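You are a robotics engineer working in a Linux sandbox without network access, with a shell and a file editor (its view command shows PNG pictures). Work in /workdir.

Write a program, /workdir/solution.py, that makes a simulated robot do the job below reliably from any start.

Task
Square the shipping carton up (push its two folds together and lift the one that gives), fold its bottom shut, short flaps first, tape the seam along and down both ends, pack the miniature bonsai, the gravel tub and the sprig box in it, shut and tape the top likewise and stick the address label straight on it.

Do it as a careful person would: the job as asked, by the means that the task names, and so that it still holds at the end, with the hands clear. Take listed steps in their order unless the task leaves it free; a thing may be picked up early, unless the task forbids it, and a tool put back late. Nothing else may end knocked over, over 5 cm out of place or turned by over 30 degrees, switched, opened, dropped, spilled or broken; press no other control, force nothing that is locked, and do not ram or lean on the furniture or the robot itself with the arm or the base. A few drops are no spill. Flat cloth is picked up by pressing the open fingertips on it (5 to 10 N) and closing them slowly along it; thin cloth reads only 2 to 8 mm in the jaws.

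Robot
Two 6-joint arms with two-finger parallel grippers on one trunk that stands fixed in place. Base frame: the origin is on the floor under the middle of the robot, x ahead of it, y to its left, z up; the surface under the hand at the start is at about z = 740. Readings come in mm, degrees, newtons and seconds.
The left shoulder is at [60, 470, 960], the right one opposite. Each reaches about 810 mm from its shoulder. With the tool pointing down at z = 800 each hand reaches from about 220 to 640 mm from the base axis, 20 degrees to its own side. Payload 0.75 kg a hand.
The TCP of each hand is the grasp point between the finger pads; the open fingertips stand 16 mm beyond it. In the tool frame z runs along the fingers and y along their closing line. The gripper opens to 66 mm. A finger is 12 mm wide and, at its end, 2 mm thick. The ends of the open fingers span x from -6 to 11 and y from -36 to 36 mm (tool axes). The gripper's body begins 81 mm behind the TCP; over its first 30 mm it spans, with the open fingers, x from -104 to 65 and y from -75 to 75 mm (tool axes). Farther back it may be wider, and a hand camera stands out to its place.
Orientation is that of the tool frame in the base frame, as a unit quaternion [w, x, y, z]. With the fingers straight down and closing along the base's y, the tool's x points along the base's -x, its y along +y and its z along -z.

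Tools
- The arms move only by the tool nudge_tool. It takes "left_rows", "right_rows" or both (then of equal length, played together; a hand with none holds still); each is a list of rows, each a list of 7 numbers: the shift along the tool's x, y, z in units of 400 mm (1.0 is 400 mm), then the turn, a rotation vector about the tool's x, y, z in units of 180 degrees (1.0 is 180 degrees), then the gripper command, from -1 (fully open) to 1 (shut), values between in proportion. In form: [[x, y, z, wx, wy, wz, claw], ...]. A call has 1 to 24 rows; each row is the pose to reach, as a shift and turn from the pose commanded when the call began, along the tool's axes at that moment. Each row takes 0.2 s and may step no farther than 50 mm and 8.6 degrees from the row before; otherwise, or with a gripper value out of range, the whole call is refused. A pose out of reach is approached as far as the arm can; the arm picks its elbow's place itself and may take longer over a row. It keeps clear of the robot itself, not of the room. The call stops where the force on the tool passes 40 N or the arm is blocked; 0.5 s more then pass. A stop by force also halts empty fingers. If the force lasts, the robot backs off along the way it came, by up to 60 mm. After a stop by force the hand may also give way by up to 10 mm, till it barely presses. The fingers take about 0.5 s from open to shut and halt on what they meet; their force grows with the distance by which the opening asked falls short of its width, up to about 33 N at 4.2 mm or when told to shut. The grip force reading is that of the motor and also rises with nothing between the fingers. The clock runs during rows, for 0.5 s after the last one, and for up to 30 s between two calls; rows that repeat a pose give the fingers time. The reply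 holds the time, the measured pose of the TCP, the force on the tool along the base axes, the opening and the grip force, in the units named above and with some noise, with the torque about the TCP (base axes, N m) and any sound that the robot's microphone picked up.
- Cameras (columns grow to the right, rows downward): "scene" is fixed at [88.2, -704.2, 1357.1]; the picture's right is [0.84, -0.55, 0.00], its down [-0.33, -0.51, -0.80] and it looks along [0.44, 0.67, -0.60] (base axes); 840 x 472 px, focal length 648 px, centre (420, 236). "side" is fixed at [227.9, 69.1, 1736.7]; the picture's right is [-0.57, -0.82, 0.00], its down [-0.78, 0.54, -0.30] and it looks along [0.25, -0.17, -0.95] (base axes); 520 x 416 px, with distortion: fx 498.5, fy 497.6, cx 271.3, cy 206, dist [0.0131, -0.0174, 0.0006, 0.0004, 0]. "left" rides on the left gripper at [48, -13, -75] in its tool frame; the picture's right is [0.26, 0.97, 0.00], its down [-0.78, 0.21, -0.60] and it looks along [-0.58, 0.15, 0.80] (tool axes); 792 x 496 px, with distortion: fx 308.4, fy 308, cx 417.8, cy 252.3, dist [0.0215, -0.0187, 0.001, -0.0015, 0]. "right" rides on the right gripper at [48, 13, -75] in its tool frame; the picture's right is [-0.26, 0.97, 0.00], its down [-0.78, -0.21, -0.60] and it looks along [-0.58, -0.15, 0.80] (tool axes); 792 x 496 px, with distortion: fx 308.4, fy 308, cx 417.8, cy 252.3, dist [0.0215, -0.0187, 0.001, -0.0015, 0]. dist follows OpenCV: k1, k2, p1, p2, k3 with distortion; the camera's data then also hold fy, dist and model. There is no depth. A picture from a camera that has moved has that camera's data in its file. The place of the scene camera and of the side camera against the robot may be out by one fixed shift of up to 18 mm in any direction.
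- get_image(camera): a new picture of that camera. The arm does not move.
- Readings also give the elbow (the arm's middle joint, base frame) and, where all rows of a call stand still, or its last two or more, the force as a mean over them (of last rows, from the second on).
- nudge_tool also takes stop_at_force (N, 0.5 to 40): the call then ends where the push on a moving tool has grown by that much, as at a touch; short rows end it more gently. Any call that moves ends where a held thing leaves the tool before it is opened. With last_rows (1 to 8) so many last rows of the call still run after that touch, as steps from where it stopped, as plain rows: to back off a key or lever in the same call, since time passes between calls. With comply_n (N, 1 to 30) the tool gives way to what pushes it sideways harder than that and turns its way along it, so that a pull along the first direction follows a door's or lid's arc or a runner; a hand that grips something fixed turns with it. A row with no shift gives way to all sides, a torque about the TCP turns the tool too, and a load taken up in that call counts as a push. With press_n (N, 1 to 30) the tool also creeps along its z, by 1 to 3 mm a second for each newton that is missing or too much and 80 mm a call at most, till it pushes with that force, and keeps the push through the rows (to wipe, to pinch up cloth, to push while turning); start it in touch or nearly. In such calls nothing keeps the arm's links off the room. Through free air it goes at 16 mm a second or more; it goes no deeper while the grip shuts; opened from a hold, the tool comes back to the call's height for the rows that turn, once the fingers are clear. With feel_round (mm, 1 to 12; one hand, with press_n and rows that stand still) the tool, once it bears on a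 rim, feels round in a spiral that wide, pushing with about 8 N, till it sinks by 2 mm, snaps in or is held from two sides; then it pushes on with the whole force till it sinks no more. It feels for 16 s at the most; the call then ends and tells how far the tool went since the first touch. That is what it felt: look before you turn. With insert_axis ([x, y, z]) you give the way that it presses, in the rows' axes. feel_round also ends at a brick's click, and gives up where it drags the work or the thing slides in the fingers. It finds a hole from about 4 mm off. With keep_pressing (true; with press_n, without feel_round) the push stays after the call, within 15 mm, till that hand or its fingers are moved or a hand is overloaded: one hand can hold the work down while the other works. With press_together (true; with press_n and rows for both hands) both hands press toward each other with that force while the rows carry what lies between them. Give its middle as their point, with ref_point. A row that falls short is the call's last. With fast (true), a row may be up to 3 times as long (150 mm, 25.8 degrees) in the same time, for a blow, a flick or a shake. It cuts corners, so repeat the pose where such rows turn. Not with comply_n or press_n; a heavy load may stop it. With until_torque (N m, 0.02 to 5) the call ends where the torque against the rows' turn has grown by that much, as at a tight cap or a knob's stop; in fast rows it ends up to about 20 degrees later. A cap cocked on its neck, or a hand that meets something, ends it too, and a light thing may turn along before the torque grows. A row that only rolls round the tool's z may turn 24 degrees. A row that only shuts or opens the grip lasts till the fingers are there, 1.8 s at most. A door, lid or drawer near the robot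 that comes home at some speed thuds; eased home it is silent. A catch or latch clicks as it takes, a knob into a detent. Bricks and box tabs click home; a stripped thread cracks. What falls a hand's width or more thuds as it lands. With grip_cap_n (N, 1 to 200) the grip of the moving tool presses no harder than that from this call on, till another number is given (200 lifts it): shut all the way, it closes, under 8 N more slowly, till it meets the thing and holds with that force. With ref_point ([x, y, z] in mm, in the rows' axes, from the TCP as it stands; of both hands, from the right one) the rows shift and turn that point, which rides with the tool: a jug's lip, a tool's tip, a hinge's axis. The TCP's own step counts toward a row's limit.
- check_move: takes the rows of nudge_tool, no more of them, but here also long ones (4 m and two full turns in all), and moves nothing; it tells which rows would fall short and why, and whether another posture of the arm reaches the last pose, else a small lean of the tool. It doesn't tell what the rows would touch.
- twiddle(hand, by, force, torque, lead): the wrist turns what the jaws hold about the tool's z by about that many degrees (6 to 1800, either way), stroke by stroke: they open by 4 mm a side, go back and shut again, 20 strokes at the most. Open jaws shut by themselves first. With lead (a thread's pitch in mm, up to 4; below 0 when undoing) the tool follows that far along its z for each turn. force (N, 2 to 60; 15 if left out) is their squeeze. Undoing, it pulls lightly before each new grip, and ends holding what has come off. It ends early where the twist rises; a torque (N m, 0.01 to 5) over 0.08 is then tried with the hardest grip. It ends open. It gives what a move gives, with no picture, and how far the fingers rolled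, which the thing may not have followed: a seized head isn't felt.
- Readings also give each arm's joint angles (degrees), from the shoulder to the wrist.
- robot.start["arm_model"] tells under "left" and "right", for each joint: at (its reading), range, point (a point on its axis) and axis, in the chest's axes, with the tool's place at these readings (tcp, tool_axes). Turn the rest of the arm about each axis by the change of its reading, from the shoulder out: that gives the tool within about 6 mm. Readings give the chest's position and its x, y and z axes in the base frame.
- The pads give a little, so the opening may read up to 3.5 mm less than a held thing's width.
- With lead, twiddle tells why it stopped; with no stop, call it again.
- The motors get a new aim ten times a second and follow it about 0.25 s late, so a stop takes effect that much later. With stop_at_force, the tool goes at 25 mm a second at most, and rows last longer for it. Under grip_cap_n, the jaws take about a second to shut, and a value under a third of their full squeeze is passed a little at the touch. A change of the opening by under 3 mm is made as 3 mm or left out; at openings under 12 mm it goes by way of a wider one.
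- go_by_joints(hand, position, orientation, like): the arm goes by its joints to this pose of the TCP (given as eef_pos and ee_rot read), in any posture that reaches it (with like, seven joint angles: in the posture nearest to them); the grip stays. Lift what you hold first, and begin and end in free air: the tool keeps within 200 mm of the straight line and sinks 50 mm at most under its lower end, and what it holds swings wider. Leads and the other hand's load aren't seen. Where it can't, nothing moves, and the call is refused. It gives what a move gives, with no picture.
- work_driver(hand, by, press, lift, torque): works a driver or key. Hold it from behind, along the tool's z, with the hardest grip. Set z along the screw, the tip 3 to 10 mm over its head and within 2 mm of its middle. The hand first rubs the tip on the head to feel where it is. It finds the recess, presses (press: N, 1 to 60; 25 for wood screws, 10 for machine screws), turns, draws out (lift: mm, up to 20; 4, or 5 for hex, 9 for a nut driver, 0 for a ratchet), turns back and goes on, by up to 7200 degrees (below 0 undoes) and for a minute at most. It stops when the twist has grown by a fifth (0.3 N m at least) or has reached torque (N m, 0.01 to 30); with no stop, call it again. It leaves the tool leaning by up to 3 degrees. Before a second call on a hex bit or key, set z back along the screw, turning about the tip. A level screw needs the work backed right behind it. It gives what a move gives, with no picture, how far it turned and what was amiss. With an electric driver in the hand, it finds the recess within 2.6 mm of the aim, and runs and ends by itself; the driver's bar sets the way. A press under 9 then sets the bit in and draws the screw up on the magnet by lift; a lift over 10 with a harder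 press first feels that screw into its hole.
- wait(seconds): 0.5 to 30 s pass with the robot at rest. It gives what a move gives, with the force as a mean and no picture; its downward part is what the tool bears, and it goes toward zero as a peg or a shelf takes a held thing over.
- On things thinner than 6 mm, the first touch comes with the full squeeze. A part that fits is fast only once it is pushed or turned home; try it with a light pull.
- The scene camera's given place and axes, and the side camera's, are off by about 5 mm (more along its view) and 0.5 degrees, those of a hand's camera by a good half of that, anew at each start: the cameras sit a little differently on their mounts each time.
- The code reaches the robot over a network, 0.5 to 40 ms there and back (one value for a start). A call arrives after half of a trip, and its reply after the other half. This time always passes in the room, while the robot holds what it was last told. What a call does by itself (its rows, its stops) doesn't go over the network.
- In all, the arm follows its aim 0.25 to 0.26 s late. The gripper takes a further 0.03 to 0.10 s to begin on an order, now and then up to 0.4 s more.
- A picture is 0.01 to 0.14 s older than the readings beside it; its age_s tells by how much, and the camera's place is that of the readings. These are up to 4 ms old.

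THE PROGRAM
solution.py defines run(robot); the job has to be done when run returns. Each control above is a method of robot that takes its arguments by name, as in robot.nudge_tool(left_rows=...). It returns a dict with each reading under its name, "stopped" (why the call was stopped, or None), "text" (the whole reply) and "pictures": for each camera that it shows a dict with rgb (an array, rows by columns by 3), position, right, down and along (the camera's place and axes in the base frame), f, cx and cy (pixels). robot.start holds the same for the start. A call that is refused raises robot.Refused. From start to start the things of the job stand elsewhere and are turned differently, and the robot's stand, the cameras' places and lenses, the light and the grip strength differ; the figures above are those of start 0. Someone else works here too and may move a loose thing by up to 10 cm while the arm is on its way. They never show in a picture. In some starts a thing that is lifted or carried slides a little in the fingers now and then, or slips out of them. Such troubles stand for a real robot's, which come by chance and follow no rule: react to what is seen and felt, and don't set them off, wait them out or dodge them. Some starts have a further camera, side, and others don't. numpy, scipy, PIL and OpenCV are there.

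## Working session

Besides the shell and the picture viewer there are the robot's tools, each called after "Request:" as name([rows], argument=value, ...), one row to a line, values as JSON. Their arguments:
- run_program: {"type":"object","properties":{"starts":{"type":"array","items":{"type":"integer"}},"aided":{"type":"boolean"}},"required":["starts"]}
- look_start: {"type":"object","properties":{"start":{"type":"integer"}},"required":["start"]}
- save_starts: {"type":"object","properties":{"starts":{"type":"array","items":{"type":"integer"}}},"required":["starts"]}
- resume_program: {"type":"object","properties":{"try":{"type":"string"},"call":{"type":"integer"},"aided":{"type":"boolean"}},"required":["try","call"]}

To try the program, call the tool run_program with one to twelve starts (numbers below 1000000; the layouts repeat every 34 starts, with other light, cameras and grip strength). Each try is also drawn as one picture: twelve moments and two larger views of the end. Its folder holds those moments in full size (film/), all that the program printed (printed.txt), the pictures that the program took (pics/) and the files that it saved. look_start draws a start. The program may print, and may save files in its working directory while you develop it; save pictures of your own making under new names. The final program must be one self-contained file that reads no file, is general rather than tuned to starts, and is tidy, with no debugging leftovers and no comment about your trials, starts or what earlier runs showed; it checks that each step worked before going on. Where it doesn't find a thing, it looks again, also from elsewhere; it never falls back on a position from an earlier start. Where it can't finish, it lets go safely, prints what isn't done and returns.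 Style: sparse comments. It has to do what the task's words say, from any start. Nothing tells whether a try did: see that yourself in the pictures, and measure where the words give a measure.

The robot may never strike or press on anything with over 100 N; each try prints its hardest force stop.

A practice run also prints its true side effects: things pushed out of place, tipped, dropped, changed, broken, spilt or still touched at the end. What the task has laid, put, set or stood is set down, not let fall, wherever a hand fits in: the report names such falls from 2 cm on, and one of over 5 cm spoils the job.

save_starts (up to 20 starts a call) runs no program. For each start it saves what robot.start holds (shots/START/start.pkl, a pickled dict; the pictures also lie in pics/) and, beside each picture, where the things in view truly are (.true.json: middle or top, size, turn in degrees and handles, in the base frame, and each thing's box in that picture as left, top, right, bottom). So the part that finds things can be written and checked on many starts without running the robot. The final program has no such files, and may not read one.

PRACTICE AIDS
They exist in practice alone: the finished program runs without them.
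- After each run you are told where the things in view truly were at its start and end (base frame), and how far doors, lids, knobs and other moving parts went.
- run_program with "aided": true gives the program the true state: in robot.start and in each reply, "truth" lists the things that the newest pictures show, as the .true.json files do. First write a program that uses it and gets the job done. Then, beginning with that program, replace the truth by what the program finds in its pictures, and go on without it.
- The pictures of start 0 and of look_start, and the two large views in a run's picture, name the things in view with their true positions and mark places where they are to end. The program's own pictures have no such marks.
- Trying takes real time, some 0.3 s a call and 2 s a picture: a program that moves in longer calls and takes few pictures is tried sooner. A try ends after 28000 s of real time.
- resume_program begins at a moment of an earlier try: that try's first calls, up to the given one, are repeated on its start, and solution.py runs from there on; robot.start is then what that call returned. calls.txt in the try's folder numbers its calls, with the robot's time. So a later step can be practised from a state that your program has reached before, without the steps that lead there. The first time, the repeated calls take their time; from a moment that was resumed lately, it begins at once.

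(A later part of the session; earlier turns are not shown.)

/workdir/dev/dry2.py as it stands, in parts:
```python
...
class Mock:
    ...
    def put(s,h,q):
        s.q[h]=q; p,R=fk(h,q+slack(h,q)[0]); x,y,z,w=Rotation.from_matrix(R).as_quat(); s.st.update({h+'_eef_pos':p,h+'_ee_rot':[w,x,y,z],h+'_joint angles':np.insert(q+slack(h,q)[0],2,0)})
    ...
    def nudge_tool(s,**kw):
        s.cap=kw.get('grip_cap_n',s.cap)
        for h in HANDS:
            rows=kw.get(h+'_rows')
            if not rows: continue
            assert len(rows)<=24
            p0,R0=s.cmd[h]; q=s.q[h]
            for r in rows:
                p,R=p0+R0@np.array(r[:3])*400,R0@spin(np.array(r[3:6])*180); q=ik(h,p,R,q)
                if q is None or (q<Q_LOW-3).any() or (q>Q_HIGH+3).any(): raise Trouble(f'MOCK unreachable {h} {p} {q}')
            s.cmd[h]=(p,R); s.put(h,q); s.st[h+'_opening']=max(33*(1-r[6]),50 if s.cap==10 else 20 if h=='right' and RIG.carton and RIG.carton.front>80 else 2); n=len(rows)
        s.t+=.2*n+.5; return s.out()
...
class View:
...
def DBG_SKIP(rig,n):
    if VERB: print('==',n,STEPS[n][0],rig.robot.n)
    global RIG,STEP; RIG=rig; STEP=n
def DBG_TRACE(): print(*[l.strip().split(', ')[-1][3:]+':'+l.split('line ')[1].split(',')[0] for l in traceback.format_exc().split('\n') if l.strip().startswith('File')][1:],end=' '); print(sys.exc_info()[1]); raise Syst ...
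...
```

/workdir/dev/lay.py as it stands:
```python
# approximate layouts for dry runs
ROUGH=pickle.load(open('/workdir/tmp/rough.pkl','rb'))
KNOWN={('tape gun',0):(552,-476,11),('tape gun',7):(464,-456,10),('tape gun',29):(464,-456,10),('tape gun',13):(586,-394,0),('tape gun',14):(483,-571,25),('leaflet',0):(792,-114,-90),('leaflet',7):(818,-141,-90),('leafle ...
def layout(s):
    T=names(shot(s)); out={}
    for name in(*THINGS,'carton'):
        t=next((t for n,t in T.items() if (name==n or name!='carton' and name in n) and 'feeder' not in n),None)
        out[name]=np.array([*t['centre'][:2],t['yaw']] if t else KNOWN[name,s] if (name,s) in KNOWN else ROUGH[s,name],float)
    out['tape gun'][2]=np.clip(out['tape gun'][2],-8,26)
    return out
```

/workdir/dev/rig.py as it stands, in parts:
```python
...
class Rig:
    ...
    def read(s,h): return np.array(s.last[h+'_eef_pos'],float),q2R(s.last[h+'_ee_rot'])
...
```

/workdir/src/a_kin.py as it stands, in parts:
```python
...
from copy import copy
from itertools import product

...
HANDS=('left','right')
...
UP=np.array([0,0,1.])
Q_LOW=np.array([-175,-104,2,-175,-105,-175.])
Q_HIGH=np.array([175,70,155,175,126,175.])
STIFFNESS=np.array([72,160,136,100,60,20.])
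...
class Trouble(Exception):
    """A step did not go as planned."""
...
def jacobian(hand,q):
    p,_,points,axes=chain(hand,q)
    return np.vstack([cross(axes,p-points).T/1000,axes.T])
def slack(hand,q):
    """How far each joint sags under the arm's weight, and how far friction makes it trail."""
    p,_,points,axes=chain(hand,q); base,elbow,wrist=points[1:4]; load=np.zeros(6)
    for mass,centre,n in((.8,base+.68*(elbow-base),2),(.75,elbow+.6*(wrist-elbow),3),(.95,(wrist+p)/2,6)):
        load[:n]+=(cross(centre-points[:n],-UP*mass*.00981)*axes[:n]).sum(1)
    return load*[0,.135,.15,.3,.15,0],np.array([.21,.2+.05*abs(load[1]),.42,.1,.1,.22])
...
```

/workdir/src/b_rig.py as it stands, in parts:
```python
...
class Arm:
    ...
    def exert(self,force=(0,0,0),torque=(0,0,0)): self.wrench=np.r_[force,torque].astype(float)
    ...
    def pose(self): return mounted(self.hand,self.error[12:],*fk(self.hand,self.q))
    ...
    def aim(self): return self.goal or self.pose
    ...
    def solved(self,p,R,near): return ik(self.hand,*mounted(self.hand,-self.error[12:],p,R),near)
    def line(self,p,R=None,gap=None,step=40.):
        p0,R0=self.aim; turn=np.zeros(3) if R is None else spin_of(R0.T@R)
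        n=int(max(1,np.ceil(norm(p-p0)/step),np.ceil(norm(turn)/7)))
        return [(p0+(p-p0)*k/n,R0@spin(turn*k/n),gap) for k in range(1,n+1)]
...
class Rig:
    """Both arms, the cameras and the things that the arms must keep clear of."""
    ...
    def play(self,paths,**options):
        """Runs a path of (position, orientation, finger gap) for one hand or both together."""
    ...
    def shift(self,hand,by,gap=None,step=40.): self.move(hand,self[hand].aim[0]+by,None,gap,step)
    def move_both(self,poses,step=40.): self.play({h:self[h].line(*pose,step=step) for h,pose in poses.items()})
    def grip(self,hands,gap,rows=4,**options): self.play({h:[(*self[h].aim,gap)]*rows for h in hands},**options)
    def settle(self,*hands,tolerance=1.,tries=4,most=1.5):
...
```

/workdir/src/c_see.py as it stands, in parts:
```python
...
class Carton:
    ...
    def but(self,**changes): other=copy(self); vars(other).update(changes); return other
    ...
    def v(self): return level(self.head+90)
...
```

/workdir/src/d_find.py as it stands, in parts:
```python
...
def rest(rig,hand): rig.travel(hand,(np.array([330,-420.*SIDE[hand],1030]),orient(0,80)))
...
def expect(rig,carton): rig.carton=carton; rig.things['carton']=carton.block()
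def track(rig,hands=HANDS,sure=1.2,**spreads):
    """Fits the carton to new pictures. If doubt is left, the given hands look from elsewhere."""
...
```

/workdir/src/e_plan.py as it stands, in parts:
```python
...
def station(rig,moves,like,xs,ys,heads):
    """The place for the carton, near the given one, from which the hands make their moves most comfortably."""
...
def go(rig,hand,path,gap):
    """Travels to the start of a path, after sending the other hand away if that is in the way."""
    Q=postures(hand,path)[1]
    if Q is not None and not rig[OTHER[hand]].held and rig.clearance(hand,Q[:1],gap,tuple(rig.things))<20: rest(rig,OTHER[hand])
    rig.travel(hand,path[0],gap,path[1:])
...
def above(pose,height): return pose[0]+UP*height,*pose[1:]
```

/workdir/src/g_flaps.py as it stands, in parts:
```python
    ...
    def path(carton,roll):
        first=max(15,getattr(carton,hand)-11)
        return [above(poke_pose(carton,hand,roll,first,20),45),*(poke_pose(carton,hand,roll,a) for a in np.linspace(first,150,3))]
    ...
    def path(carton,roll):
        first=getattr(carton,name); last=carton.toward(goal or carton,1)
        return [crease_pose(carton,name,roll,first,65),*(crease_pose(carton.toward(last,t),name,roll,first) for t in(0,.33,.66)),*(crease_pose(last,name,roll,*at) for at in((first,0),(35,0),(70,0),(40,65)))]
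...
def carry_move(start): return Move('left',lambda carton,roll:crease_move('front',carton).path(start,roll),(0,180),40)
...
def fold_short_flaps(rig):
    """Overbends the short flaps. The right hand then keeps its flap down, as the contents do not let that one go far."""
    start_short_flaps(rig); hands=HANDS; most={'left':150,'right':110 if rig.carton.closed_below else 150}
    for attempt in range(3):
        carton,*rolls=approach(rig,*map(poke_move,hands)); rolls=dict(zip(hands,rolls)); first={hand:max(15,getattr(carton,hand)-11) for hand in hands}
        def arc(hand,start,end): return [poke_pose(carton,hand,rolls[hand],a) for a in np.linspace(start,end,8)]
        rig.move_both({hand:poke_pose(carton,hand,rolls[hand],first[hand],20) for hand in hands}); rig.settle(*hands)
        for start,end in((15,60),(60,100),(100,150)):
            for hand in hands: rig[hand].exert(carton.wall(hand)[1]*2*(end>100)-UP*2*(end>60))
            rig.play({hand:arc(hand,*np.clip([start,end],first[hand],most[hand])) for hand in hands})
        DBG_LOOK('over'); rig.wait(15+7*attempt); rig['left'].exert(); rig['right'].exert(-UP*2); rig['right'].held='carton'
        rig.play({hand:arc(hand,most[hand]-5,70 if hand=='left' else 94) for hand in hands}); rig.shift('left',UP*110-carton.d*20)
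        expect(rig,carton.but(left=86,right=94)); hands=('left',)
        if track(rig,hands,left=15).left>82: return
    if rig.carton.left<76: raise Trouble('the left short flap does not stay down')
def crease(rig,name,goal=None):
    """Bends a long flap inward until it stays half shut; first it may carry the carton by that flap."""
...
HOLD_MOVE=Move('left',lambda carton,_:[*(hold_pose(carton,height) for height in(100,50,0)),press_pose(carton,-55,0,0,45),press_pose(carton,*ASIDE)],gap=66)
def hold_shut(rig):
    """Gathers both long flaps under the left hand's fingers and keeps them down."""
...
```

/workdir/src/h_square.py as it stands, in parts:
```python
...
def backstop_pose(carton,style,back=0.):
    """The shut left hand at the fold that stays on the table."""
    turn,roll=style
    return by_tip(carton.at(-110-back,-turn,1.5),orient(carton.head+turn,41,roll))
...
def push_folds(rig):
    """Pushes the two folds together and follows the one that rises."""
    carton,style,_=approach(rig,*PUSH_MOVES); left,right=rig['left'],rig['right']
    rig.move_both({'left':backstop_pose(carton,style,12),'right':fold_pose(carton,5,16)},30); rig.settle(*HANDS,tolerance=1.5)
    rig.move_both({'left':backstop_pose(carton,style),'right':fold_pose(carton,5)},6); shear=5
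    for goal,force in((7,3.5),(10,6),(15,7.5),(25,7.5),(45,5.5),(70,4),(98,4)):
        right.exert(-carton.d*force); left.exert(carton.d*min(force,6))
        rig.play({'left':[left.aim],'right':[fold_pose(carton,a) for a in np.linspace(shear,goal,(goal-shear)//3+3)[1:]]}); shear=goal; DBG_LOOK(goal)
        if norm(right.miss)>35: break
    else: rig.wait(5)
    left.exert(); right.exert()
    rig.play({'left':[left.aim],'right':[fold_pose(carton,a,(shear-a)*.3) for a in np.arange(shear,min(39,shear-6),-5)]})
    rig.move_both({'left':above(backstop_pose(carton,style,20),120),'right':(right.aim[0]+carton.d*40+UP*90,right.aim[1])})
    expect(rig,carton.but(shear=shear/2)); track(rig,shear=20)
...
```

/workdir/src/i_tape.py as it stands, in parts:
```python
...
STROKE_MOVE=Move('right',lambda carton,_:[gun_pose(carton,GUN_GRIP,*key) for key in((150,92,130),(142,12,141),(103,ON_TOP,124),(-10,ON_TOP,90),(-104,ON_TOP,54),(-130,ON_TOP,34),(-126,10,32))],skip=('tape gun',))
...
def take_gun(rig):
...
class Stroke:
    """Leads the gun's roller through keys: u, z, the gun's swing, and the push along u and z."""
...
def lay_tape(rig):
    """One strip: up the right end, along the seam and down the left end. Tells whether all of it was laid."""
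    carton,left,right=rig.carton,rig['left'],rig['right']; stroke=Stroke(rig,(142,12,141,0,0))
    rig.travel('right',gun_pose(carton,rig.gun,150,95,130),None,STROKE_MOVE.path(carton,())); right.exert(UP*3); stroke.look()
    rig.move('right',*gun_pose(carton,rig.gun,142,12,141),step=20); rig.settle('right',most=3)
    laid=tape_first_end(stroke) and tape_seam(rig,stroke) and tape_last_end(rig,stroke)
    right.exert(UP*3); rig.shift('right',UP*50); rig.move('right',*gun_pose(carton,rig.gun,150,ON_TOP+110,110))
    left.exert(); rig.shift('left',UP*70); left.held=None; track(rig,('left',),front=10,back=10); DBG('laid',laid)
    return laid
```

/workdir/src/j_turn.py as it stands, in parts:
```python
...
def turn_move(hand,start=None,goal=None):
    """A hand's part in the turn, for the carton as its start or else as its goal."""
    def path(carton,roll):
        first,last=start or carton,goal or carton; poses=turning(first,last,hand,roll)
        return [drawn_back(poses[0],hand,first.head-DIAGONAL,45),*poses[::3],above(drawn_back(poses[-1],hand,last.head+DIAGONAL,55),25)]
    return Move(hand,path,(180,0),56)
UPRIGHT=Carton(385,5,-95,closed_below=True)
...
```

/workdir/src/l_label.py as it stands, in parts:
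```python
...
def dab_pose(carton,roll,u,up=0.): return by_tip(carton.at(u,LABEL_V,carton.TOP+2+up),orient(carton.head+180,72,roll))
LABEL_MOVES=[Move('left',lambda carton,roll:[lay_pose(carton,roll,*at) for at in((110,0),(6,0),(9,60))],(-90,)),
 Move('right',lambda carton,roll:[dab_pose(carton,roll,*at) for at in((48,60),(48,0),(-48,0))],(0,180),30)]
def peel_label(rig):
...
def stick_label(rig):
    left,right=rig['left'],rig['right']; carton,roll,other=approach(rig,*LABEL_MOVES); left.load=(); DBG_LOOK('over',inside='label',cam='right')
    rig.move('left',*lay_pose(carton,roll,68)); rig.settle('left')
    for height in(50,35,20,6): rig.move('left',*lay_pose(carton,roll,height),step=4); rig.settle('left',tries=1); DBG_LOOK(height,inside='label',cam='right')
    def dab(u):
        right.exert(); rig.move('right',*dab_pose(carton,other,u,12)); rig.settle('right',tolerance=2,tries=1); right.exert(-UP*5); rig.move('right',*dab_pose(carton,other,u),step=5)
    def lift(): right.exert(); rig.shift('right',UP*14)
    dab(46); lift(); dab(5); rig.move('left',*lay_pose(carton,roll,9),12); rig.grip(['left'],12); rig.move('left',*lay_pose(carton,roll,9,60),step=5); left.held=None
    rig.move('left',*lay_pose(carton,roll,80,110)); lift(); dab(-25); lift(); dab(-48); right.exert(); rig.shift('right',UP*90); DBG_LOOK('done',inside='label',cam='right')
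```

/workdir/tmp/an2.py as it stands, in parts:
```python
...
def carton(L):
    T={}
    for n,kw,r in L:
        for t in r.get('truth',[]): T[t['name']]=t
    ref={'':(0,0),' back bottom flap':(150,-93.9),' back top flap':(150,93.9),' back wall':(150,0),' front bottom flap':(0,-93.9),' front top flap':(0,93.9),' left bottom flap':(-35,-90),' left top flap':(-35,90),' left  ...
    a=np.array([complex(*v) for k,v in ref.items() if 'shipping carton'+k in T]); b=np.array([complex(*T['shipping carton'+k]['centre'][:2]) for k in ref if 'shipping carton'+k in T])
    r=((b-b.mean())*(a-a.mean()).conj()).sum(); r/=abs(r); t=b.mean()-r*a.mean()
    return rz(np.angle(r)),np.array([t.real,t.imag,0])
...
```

```bash
cd /workdir; cat dev/off.py
```

```text
# offline helpers: rebuild Views from logs
import sys,pickle,glob,json,time,os
os.chdir('/workdir')
for f in sorted(glob.glob('src/[a-y]_*.py')): exec(compile(open(f).read(),f,'exec'))
def DBG(*a,**k): pass
np.set_printoptions(suppress=True,linewidth=190,precision=1)
DQ={7:{'left':[.57,-.08,.19,-1.95,.07,-.21],'right':[-1.09,.26,.15,4.09,-1.73,1.7]},1:{'left':[.08,.22,-.36,-.13,.24,3.56],'right':[-.11,-.09,.37,.55,-.93,.25]}}
def rundir(d): return sorted(glob.glob(f'runs/{d}*'))[0]
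def load(d):
    L=[l for l in pickle.load(open(rundir(d)+'/log.pkl','rb')) if l[0]!='note']
    for n,kw,r in L:
        for p in r['pictures'].values(): p['rgb']=cv2.imdecode(p['rgb'],1)
    return L
def shot(s):
    st=pickle.load(open(f'shots/{s}/start.pkl','rb')); T={}
    for f in glob.glob(f'shots/{s}/pics/*.true.json'):
        for t in json.load(open(f))['things']: T[t['name']]=t
    st['truth']=list(T.values()); return st
class Fake:
    def __init__(s,st): s.start=st
def names(r): return {t['name'].replace('shipping carton ','').replace('shipping ',''):t for t in r.get('truth',[])}
def replay(L,rig):
    for i,(n,kw,r) in enumerate(L):
        if 'left_eef_pos' in r:
            for a in rig.arms.values(): a.update(r)
        if n in('get_image','start'):
            for c,p in r['pictures'].items():
                if c!='side': yield i,View(rig,c,p),names(r)
def draw(v,parts,reach=4,step=7.,z=1):
    im=cv2.resize(np.clip(v.rgb,0,255).astype(np.uint8)[...,::-1],None,fx=z,fy=z,interpolation=cv2.INTER_CUBIC)
    for u in outline(v,parts,step)[1]: cv2.circle(im,tuple(int(round((x+.5)*z-.5)) for x in u),1,(0,0,255),-1)
    for u in edges(v,parts,reach,step)[1]: cv2.circle(im,tuple(int(round((x+.5)*z-.5)) for x in u),1,(0,255,0),-1)
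    return im
def mont(ims,cols,w,out='tmp/m.png'):
    o=[cv2.resize(i,(w,int(w*i.shape[0]/i.shape[1])),interpolation=cv2.INTER_AREA if w<i.shape[1] else cv2.INTER_CUBIC) for i in ims]; H=max(i.shape[0] for i in o); o=[np.pad(i,((0,H-i.shape[0]),(0,0),(0,0))) for i in o]
    while len(o)%cols: o.append(o[0]*0)
    cv2.imwrite(out,np.vstack([np.hstack(o[i:i+cols]) for i in range(0,len(o),cols)]))
def crop(v,im,p,r,z=1):
    u=(v.pixels(np.array(p,float))*z).astype(int); im=np.pad(im,((r,r),(r,r),(0,0))); u=np.clip(u,0,[im.shape[1]-2*r,im.shape[0]-2*r]); return im[u[1]:u[1]+2*r,u[0]:u[0]+2*r]
```

```bash
cd /workdir && cat > src/y_run.py <<'EOF'

#: The job
def taping_place(rig):
    later=LABEL_MOVES if rig.carton.closed_below else[turn_move(hand,goal=UPRIGHT) for hand in HANDS]
    return station(rig,[carry_move(rig.carton),HOLD_MOVE,STROKE_MOVE,*later],rig.carton.but(x=375,y=-165,head=-50,shear=90),range(345,466,15),range(-210,-104,15),range(-65,-34,5))
def fold_long_flaps(rig):
    crease(rig,'back'); right=rig['right']; right.exert(); right.held=None; rig.shift('right',UP*60+rig.carton.d*25); rest(rig,'right')
    expect(rig,rig.carton.but(right=85)); track(rig,right=15,back=10); crease(rig,'front',taping_place(rig).but(shear=rig.carton.shear))
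def tape(rig):
    """Holds the long flaps down and tapes the seam. A strip that did not take is covered with another."""
    for _ in range(3):
        hold_shut(rig)
        if not rig['right'].held: take_gun(rig)
        if lay_tape(rig): return
    raise Trouble('the tape did not take')
def finish(rig):
    for hand in HANDS: rest(rig,hand)
CLOSING=(('short',fold_short_flaps),('long',fold_long_flaps),('tape',tape),('gun back',put_gun))
STEPS=(('find the things',survey),('make room',make_room),('push the carton into reach',bring_flat),('open the carton',open_tube),('stand it up',stand_up),('square it',square),
 *CLOSING,('turn',turn_over),('splay',splay),('pack',pack_all),*CLOSING,('peel',peel_label),('stick',stick_label),('finish',finish))
def run(robot):
    rig=Rig(robot)
    for number,(name,step) in enumerate(STEPS):
        if DBG_SKIP(rig,number): continue
        try: step(rig)
        except Trouble as trouble:
            DBG_TRACE()
            print('Trouble:',trouble); return
EOF
cat > dev/dry_more.py <<'EOF'
View.past=lambda s,c:s
_n=[0]
def _rips(s): _n[0]+=20; return _n[0]
Stroke.rips=property(_rips)
def search(views,marks,low,high,heads,cell=5,taken=()): return LAY['carton'].copy(),1.
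EOF
time python3 dev/dry2.py 0 -v 2>&1 | grep -E "^0|station|==|Error|line" | cut -c1-170
```

```text
0: == 0 find the things 0
== 1 make room 32
== 2 push the carton into reach 73
   station <385,15,-85.0 s48.0 0,0,0,0> 65 10,10,10,10,10,10,10,10
   station <480,-50,-85.0 s2.0L 0,0,0,0> 51 9.3,10,9.5,10,10
   station <480,-53,-85.0 s2.0L 0,0,0,0> 51 9.3,10,10,10,9.3
== 3 open the carton 80
   station <385,15,-85.0 s48.0 0,0,0,0> 65 10,10,10,10,10,10,10,10
   station <480,-53,-85.0 s2.0L 0,0,0,0> 51 9.3,10,10,10,9.3
== 4 stand it up 134
   station <385,15,-85.0 s48.0 0,0,0,0> 65 10,10,10,10,10,10,10,10
== 5 square it 149
   station <385,15,-85.0 s48.0 0,0,0,0> 65 10,10,10,10,10,10,10,10
== 6 short 166
== 7 long 195
   station <390,-165,-50.0 s90.0 86,85,0,39> 12.2 4.6,10,6.3,10,10
== 8 tape 247
real	0m11.735s
user	0m11.675s
sys	0m0.124s
```

```bash
cd /workdir && python3 dev/dry2.py 0 -v 2>&1 | tail -8 | cut -c1-200
```

```text
   hold 21 0 
   hold -8.3 0 
   track 3 <390,-165,-50.0 s90.0 90,90,90,90> 100 0 
   gun 552,-476,11 50,0 
   opening 20
   142,12,141,0,0 rol 152,0.7,93 grip -41,-17,-2,48,0,0 100 trim 0,0,0 rips 20 
   142,12,141,0,0 rol 140,-4,3.5 grip -41,-17,-2,48,0,0 100 trim 0,0,0 rips 40 
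tape:14 lay_tape:101 tape_first_end:78 through:66 the tape gun is stuck
```

```bash
cd /workdir && python3 - <<'EOF'
s=open('dev/dry2.py').read()
s=s.replace("s.cmd[h]=(p,R); s.put(h,q);","s.cmd[h]=(p,R); s.put(h,q-np.degrees(jacobian(h,q).T@RIG[h].wrench/STIFFNESS)-slack(h,q)[1]*RIG[h].way);")
open('dev/dry2.py','w').write(s)
EOF
(python3 dev/dry2.py 0:17 > tmp/d1.txt 2>&1 &) ; timeout 570 python3 dev/dry2.py 17:34 > tmp/d2.txt 2>&1; cat tmp/d1.txt tmp/d2.txt | cut -c1-200
```

```text
17: ok 656 calls 208 pics 935 s, cpu 30
18: ok 660 calls 208 pics 949 s, cpu 31
19: ok 655 calls 208 pics 973 s, cpu 32
20: ok 671 calls 202 pics 932 s, cpu 34
21: make_room:56 take:24 go:40 travel:148 the right hand cannot reach [469. 278. 859.]
22: ok 656 calls 208 pics 946 s, cpu 25
23: ok 670 calls 208 pics 968 s, cpu 32
24: ok 652 calls 208 pics 958 s, cpu 31
25: ok 665 calls 214 pics 954 s, cpu 34
26: open_tube:75 push_folds:68 move_both:93 play:68 commands:44 the left hand cannot reach [435.  16. 872.]
27: splay:33 approach:45 go:40 travel:150 route:139 there is no free way for the left hand
28: ok 658 calls 208 pics 949 s, cpu 28
29: ok 651 calls 208 pics 953 s, cpu 33
30: open_tube:74 pry:46 approach:45 go:40 travel:148 the left hand cannot reach [ 349. -184.  838.]
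31: tape:14 lay_tape:103 shift:92 move:91 play:68 commands:44 the left hand cannot reach [ 448.  -46. 1016.]
32: ok 655 calls 198 pics 945 s, cpu 31
33: ok 653 calls 208 pics 963 s, cpu 27
```

```bash
cd /workdir && sleep 45; cat tmp/d1.txt | cut -c1-200; for s in 21 26 27 30 31; do echo "--- $s"; python3 dev/dry2.py $s -v 2>&1 | grep -vE "track|rol |pinch|opening|hold|floor| in |pin |under" | tail -9 | cut -c1-220; done
```

```text
0: ok 657 calls 202 pics 945 s, cpu 31
1: ok 657 calls 208 pics 941 s, cpu 26
2: ok 662 calls 204 pics 972 s, cpu 30
3: ok 656 calls 208 pics 946 s, cpu 31
4: ok 661 calls 208 pics 947 s, cpu 31
5: ok 665 calls 208 pics 948 s, cpu 30
6: ok 647 calls 208 pics 978 s, cpu 29
7: ok 642 calls 206 pics 944 s, cpu 32
8: tape:14 lay_tape:103 shift:92 move:91 play:68 commands:44 the left hand cannot reach [ 448.  -46. 1016.]
9: ok 660 calls 208 pics 943 s, cpu 28
10: ok 656 calls 208 pics 940 s, cpu 32
11: open_tube:75 push_folds:58 approach:45 go:40 travel:148 the right hand cannot reach [ 465. -287.  832.]
12: ok 636 calls 208 pics 949 s, cpu 34
13: ok 663 calls 208 pics 947 s, cpu 29
14: ok 666 calls 210 pics 953 s, cpu 29
15: ok 657 calls 208 pics 930 s, cpu 29
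16: ok 661 calls 208 pics 938 s, cpu 28
--- 21
21: == 0 find the things 0
   share 100 <356,-76,-74.0 s2.0L 0,0,0,0> 
   leaflet=784,-130,-95 tape gun=435,-500,8 label=562,233,-82 sprig box=469,278,100 gravel tub=379,194,0 bonsai=344,296,0 0,250
== 1 make room 31
make_room:56 take:24 go:40 travel:148 the right hand cannot reach [469. 278. 859.]
--- 26
   station <385,15,-85.0 s48.0 0,0,0,0> 39 10,10,10,10,10,10,10,10
   station <465,-125,-90.0 s2.0L 0,0,0,0> 47 5.3,4,3.7,10,10
   shove right 270,66,4 110,0 <465,-217,-90.0 s2.0L 0,0,0,0>
   shove right 180,92,0 95,0 <465,-125,-90.0 s2.0L 0,0,0,0>
   station <465,-125,-90.0 s2.0L 0,0,0,0> 47 5.3,4,10,10,3.7
== 3 open the carton 69
   station <385,15,-85.0 s48.0 0,0,0,0> 39 10,10,10,10,10,10,10,10
   station <465,-125,-90.0 s2.0L 0,0,0,0> 47 5.3,4,10,10,3.7
open_tube:75 push_folds:68 move_both:93 play:68 commands:44 the left hand cannot reach [435.  16. 872.]
--- 27
== 8 tape 196
   gun 485,-650,26 50,0 
   laid True
== 9 gun back 336
== 10 turn 342
   station <355,50,-100.0 s90.0B 0,0,0,0> -5.6 -2.2,2.3,10,10
== 11 splay 369
   station <360,25,-85.0 s90.0B 0,0,-20,-20> -2.7 7.2,10,10,10,10,10,10,10,10,10,0.5
splay:33 approach:45 go:40 travel:150 route:139 there is no free way for the left hand
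--- 30
   take sprig box 310,-11,-109  0,0,24,0
   parked sprig box 300,390,-4.9 20
== 2 push the carton into reach 60
   station <385,15,-85.0 s48.0 0,0,0,0> 65 10,10,10,10,10,10,10,10
   station <480,-110,-85.0 s2.0L 0,0,0,0> 18.7 8,8.1,8.4,10,10
== 3 open the carton 60
   station <385,15,-85.0 s48.0 0,0,0,0> 65 10,10,10,10,10,10,10,10
   station <480,-110,-85.0 s2.0L 0,0,0,0> 18.7 8,8.1,8.4,10,10
open_tube:74 pry:46 approach:45 go:40 travel:148 the left hand cannot reach [ 349. -184.  838.]
--- 31
   station <385,15,-85.0 s48.0 0,0,0,0> 5 10,10,10,10,10,10,10,10
== 5 square it 110
   station <385,15,-85.0 s48.0 0,0,0,0> 5 10,10,10,10,10,10,10,10
== 6 short 120
== 7 long 139
   station <450,-150,-50.0 s90.0 86,85,0,39> 12.2 10,0.6,10,4.6,10
== 8 tape 169
   gun 590,-520,-8 50,-12 
tape:14 lay_tape:103 shift:92 move:91 play:68 commands:44 the left hand cannot reach [ 448.  -46. 1016.]
```

```bash
cd /workdir && cat > tmp/lays.py <<'EOF'
exec(open('/workdir/dev/off.py').read()); exec(open('/workdir/dev/lay.py').read())
for s in map(int,sys.argv[1:]) if sys.argv[1:] else range(34):
    L=layout(s); print(s,' '.join(k[:3]+':'+','.join('%d'%x for x in v[:2+(k not in('gravel tub','bonsai'))]) for k,v in L.items()))
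EOF
python3 tmp/lays.py; python3 dev/dry2.py 11 -v 2>&1 | grep -vE "track|rol |pinch|opening|hold|floor| in |pin |under" | tail -12 | cut -c1-220
```

```text
0 lea:792,-114,-90 tap:552,-476,11 lab:607,207,-89 spr:497,205,128 gra:288,104 bon:362,198 car:378,-83,-62
1 lea:792,-178,-90 tap:415,-510,12 lab:505,170,-90 spr:256,223,-92 gra:374,203 bon:360,124 car:423,-92,-95
2 lea:840,-186,-85 tap:510,-525,0 lab:555,170,-90 spr:323,105,-154 gra:445,232 bon:560,51 car:450,-105,-90
3 lea:784,-362,-85 tap:425,-580,-8 lab:603,113,-83 spr:349,26,-28 gra:504,5 bon:388,240 car:404,-180,-64
4 lea:832,-274,-90 tap:510,-480,0 lab:660,109,-91 spr:481,154,-13 gra:618,220 bon:468,251 car:409,-143,-81
5 lea:776,-250,-90 tap:410,-500,-4 lab:578,71,-73 spr:446,62,128 gra:326,96 bon:454,189 car:497,-161,-99
6 lea:744,-98,-85 tap:490,-505,20 lab:513,216,-109 spr:400,27,110 gra:410,136 bon:377,239 car:355,-157,-102
7 lea:818,-141,-90 tap:464,-456,10 lab:555,220,-90 spr:315,152,-12 gra:312,283 bon:456,315 car:450,-55,-90
8 lea:872,-178,-100 tap:625,-625,-4 lab:531,196,-62 spr:422,232,98 gra:311,-4 bon:497,26 car:420,-168,-91
9 lea:760,-90,-90 tap:525,-480,8 lab:506,202,-100 spr:340,126,-158 gra:336,252 bon:442,59 car:361,-144,-88
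10 lea:904,-306,-85 tap:540,-480,-4 lab:647,114,-65 spr:387,175,-105 gra:493,175 bon:484,85 car:461,-112,-60
11 lea:872,-146,-95 tap:510,-395,8 lab:605,270,-90 spr:372,273,162 gra:516,314 bon:369,172 car:500,-5,-90
12 lea:792,-282,-95 tap:445,-505,-8 lab:597,153,-120 spr:337,117,-10 gra:455,123 bon:443,36 car:382,-193,-58
13 lea:824,-106,-95 tap:586,-394,0 lab:536,313,-61 spr:383,285,50 gra:566,172 bon:481,183 car:502,-24,-97
14 lea:804,-229,-87 tap:483,-571,25 lab:595,84,-74 spr:326,23,-81 gra:438,86 bon:618,-74 car:476,-144,-72
15 lea:832,-266,-80 tap:500,-495,-8 lab:660,99,-98 spr:383,191,101 gra:539,153 bon:432,63 car:394,-117,-85
16 lea:880,-186,-90 tap:565,-535,12 lab:572,60,-103 spr:350,42,79 gra:527,232 bon:435,8 car:483,-194,-93
17 lea:850,-200,-90 tap:480,-610,-8 lab:575,217,-86 spr:343,60,-38 gra:459,75 bon:419,225 car:447,-139,-84
18 lea:832,-274,-90 tap:500,-465,12 lab:605,147,-89 spr:338,218,-15 gra:439,98 bon:354,69 car:408,-123,-68
19 lea:784,-218,-95 tap:440,-480,4 lab:599,128,-83 spr:312,47,-175 gra:343,211 bon:410,76 car:380,-149,-91
20 lea:701,-170,-94 tap:455,-595,20 lab:588,173,-88 spr:483,254,20 gra:308,211 bon:368,59 car:399,-115,-92
21 lea:784,-130,-95 tap:435,-500,8 lab:562,233,-82 spr:469,278,100 gra:379,194 bon:344,296 car:356,-76,-74
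22 lea:720,-235,-95 tap:395,-580,20 lab:557,115,-105 spr:412,191,-7 gra:318,88 bon:310,230 car:357,-119,-101
23 lea:808,-226,-85 tap:495,-475,-4 lab:598,164,-89 spr:354,254,-112 gra:458,290 bon:326,75 car:471,-132,-77
24 lea:840,-130,-95 tap:500,-480,-8 lab:585,114,-114 spr:371,109,163 gra:466,97 bon:573,261 car:405,-145,-79
25 lea:800,-90,-85 tap:420,-445,0 lab:587,261,-111 spr:349,172,-178 gra:386,292 bon:597,117 car:444,-36,-66
26 lea:880,-338,-95 tap:525,-580,12 lab:547,102,-93 spr:495,-29,-11 gra:360,81 bon:299,-10 car:536,-219,-94
27 lea:744,-226,-90 tap:485,-650,26 lab:496,87,-81 spr:378,-8,18 gra:317,118 bon:561,-34 car:405,-197,-90
28 lea:744,-282,-90 tap:515,-615,-8 lab:589,32,-102 spr:312,10,-19 gra:349,168 bon:422,-22 car:397,-230,-93
29 lea:818,-141,-90 tap:464,-456,10 lab:555,220,-90 spr:320,242,75 gra:288,58 bon:385,78 car:416,-97,-96
30 lea:824,-162,-90 tap:510,-530,0 lab:574,124,-118 spr:310,-11,-109 gra:453,99 bon:386,195 car:472,-110,-62
31 lea:840,-202,-100 tap:590,-520,-8 lab:673,162,-81 spr:517,74,-148 gra:400,54 bon:559,267 car:509,-148,-102
32 lea:872,-338,-90 tap:485,-615,26 lab:578,82,-74 spr:419,4,110 gra:474,196 bon:324,-3 car:450,-170,-85
33 lea:816,-122,-85 tap:480,-465,12 lab:558,158,-83 spr:332,74,-133 gra:361,270 bon:438,100 car:400,-130,-90
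   take sprig box 372,273,162  0,35,24,0
   parked sprig box 370,310,227 20
   take bonsai 369,172,0  320,0,28,0
   parked bonsai 310,400,28 105
== 2 push the carton into reach 51
   station <385,15,-85.0 s48.0 0,0,0,0> 65 10,10,10,10,10,10,10,10
   station <480,-20,-105.0 s2.0L 0,0,0,0> 12 7.6,5.6,10,10,10
   shove left 90,19.4,-15 80,0 <539,-10,-105.0 s2.0L 0,0,0,0>
== 3 open the carton 55
   station <385,15,-85.0 s48.0 0,0,0,0> 65 10,10,10,10,10,10,10,10
   station <480,-20,-105.0 s2.0L 0,0,0,0> 12 7.6,5.6,10,10,10
open_tube:75 push_folds:58 approach:45 go:40 travel:148 the right hand cannot reach [ 465. -287.  832.]
```

```bash
cd /workdir && python3 - <<'EOF'
import sys; sys.path.insert(0,'tmp'); from sub import sub
sub('a_kin.py',"from itertools import product","from itertools import product, takewhile")
sub('b_rig.py',"""    def line(self,p,R=None""","""    def reaches(self,pose):
        q=self.solved(*pose[:2],self.q)
        return q is not None and abs(q[4])>=8 and (q>Q_LOW).all() and (q<Q_HIGH).all()
    def line(self,p,R=None""",
"""    def grip(self,hands""","""    def withdraw(self,step=25.,**shifts):
        \"\"\"Takes the push off hands and shifts them, each as far as it can go.\"\"\"
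        for hand in shifts: self[hand].exert()
        self.play({h:list(takewhile(self[h].reaches,self[h].line(self[h].aim[0]+by,step=step))) or[self[h].aim] for h,by in shifts.items()})
    def grip(self,hands""")
sub('h_square.py',"rig.move_both({'left':above(backstop_pose(carton,style,20),120),'right':(right.aim[0]+carton.d*40+UP*90,right.aim[1])})","rig.withdraw(left=UP*120-carton.d*20,right=UP*90+carton.d*40)")
sub('g_flaps.py',"rig.shift('left',UP*110-carton.d*20)","rig.withdraw(left=UP*110-carton.d*20)")
sub('i_tape.py',"left.exert(); rig.shift('left',UP*70); left.held=None","rig.withdraw(left=UP*70-left.aim[1][:,2]*30); left.held=None")
sub('l_label.py',"right.exert(); rig.shift('right',UP*90)","rig.withdraw(right=UP*90)",
 "dab_pose(carton,roll,*at) for at in((48,60),(48,0),(-48,0))","dab_pose(carton,roll,*at) for at in((100,75),(48,0),(-48,0))")
sub('y_run.py',"right=rig['right']; right.exert(); right.held=None; rig.shift('right',UP*60+rig.carton.d*25); rest","rig['right'].held=None; rig.withdraw(right=UP*60+rig.carton.d*25); rest")
EOF
python3 dev/dry2.py 8 26 && ./bd
```

```text
8: ok 655 calls 208 pics 949 s, cpu 16
26: ok 654 calls 208 pics 981 s, cpu 26
```

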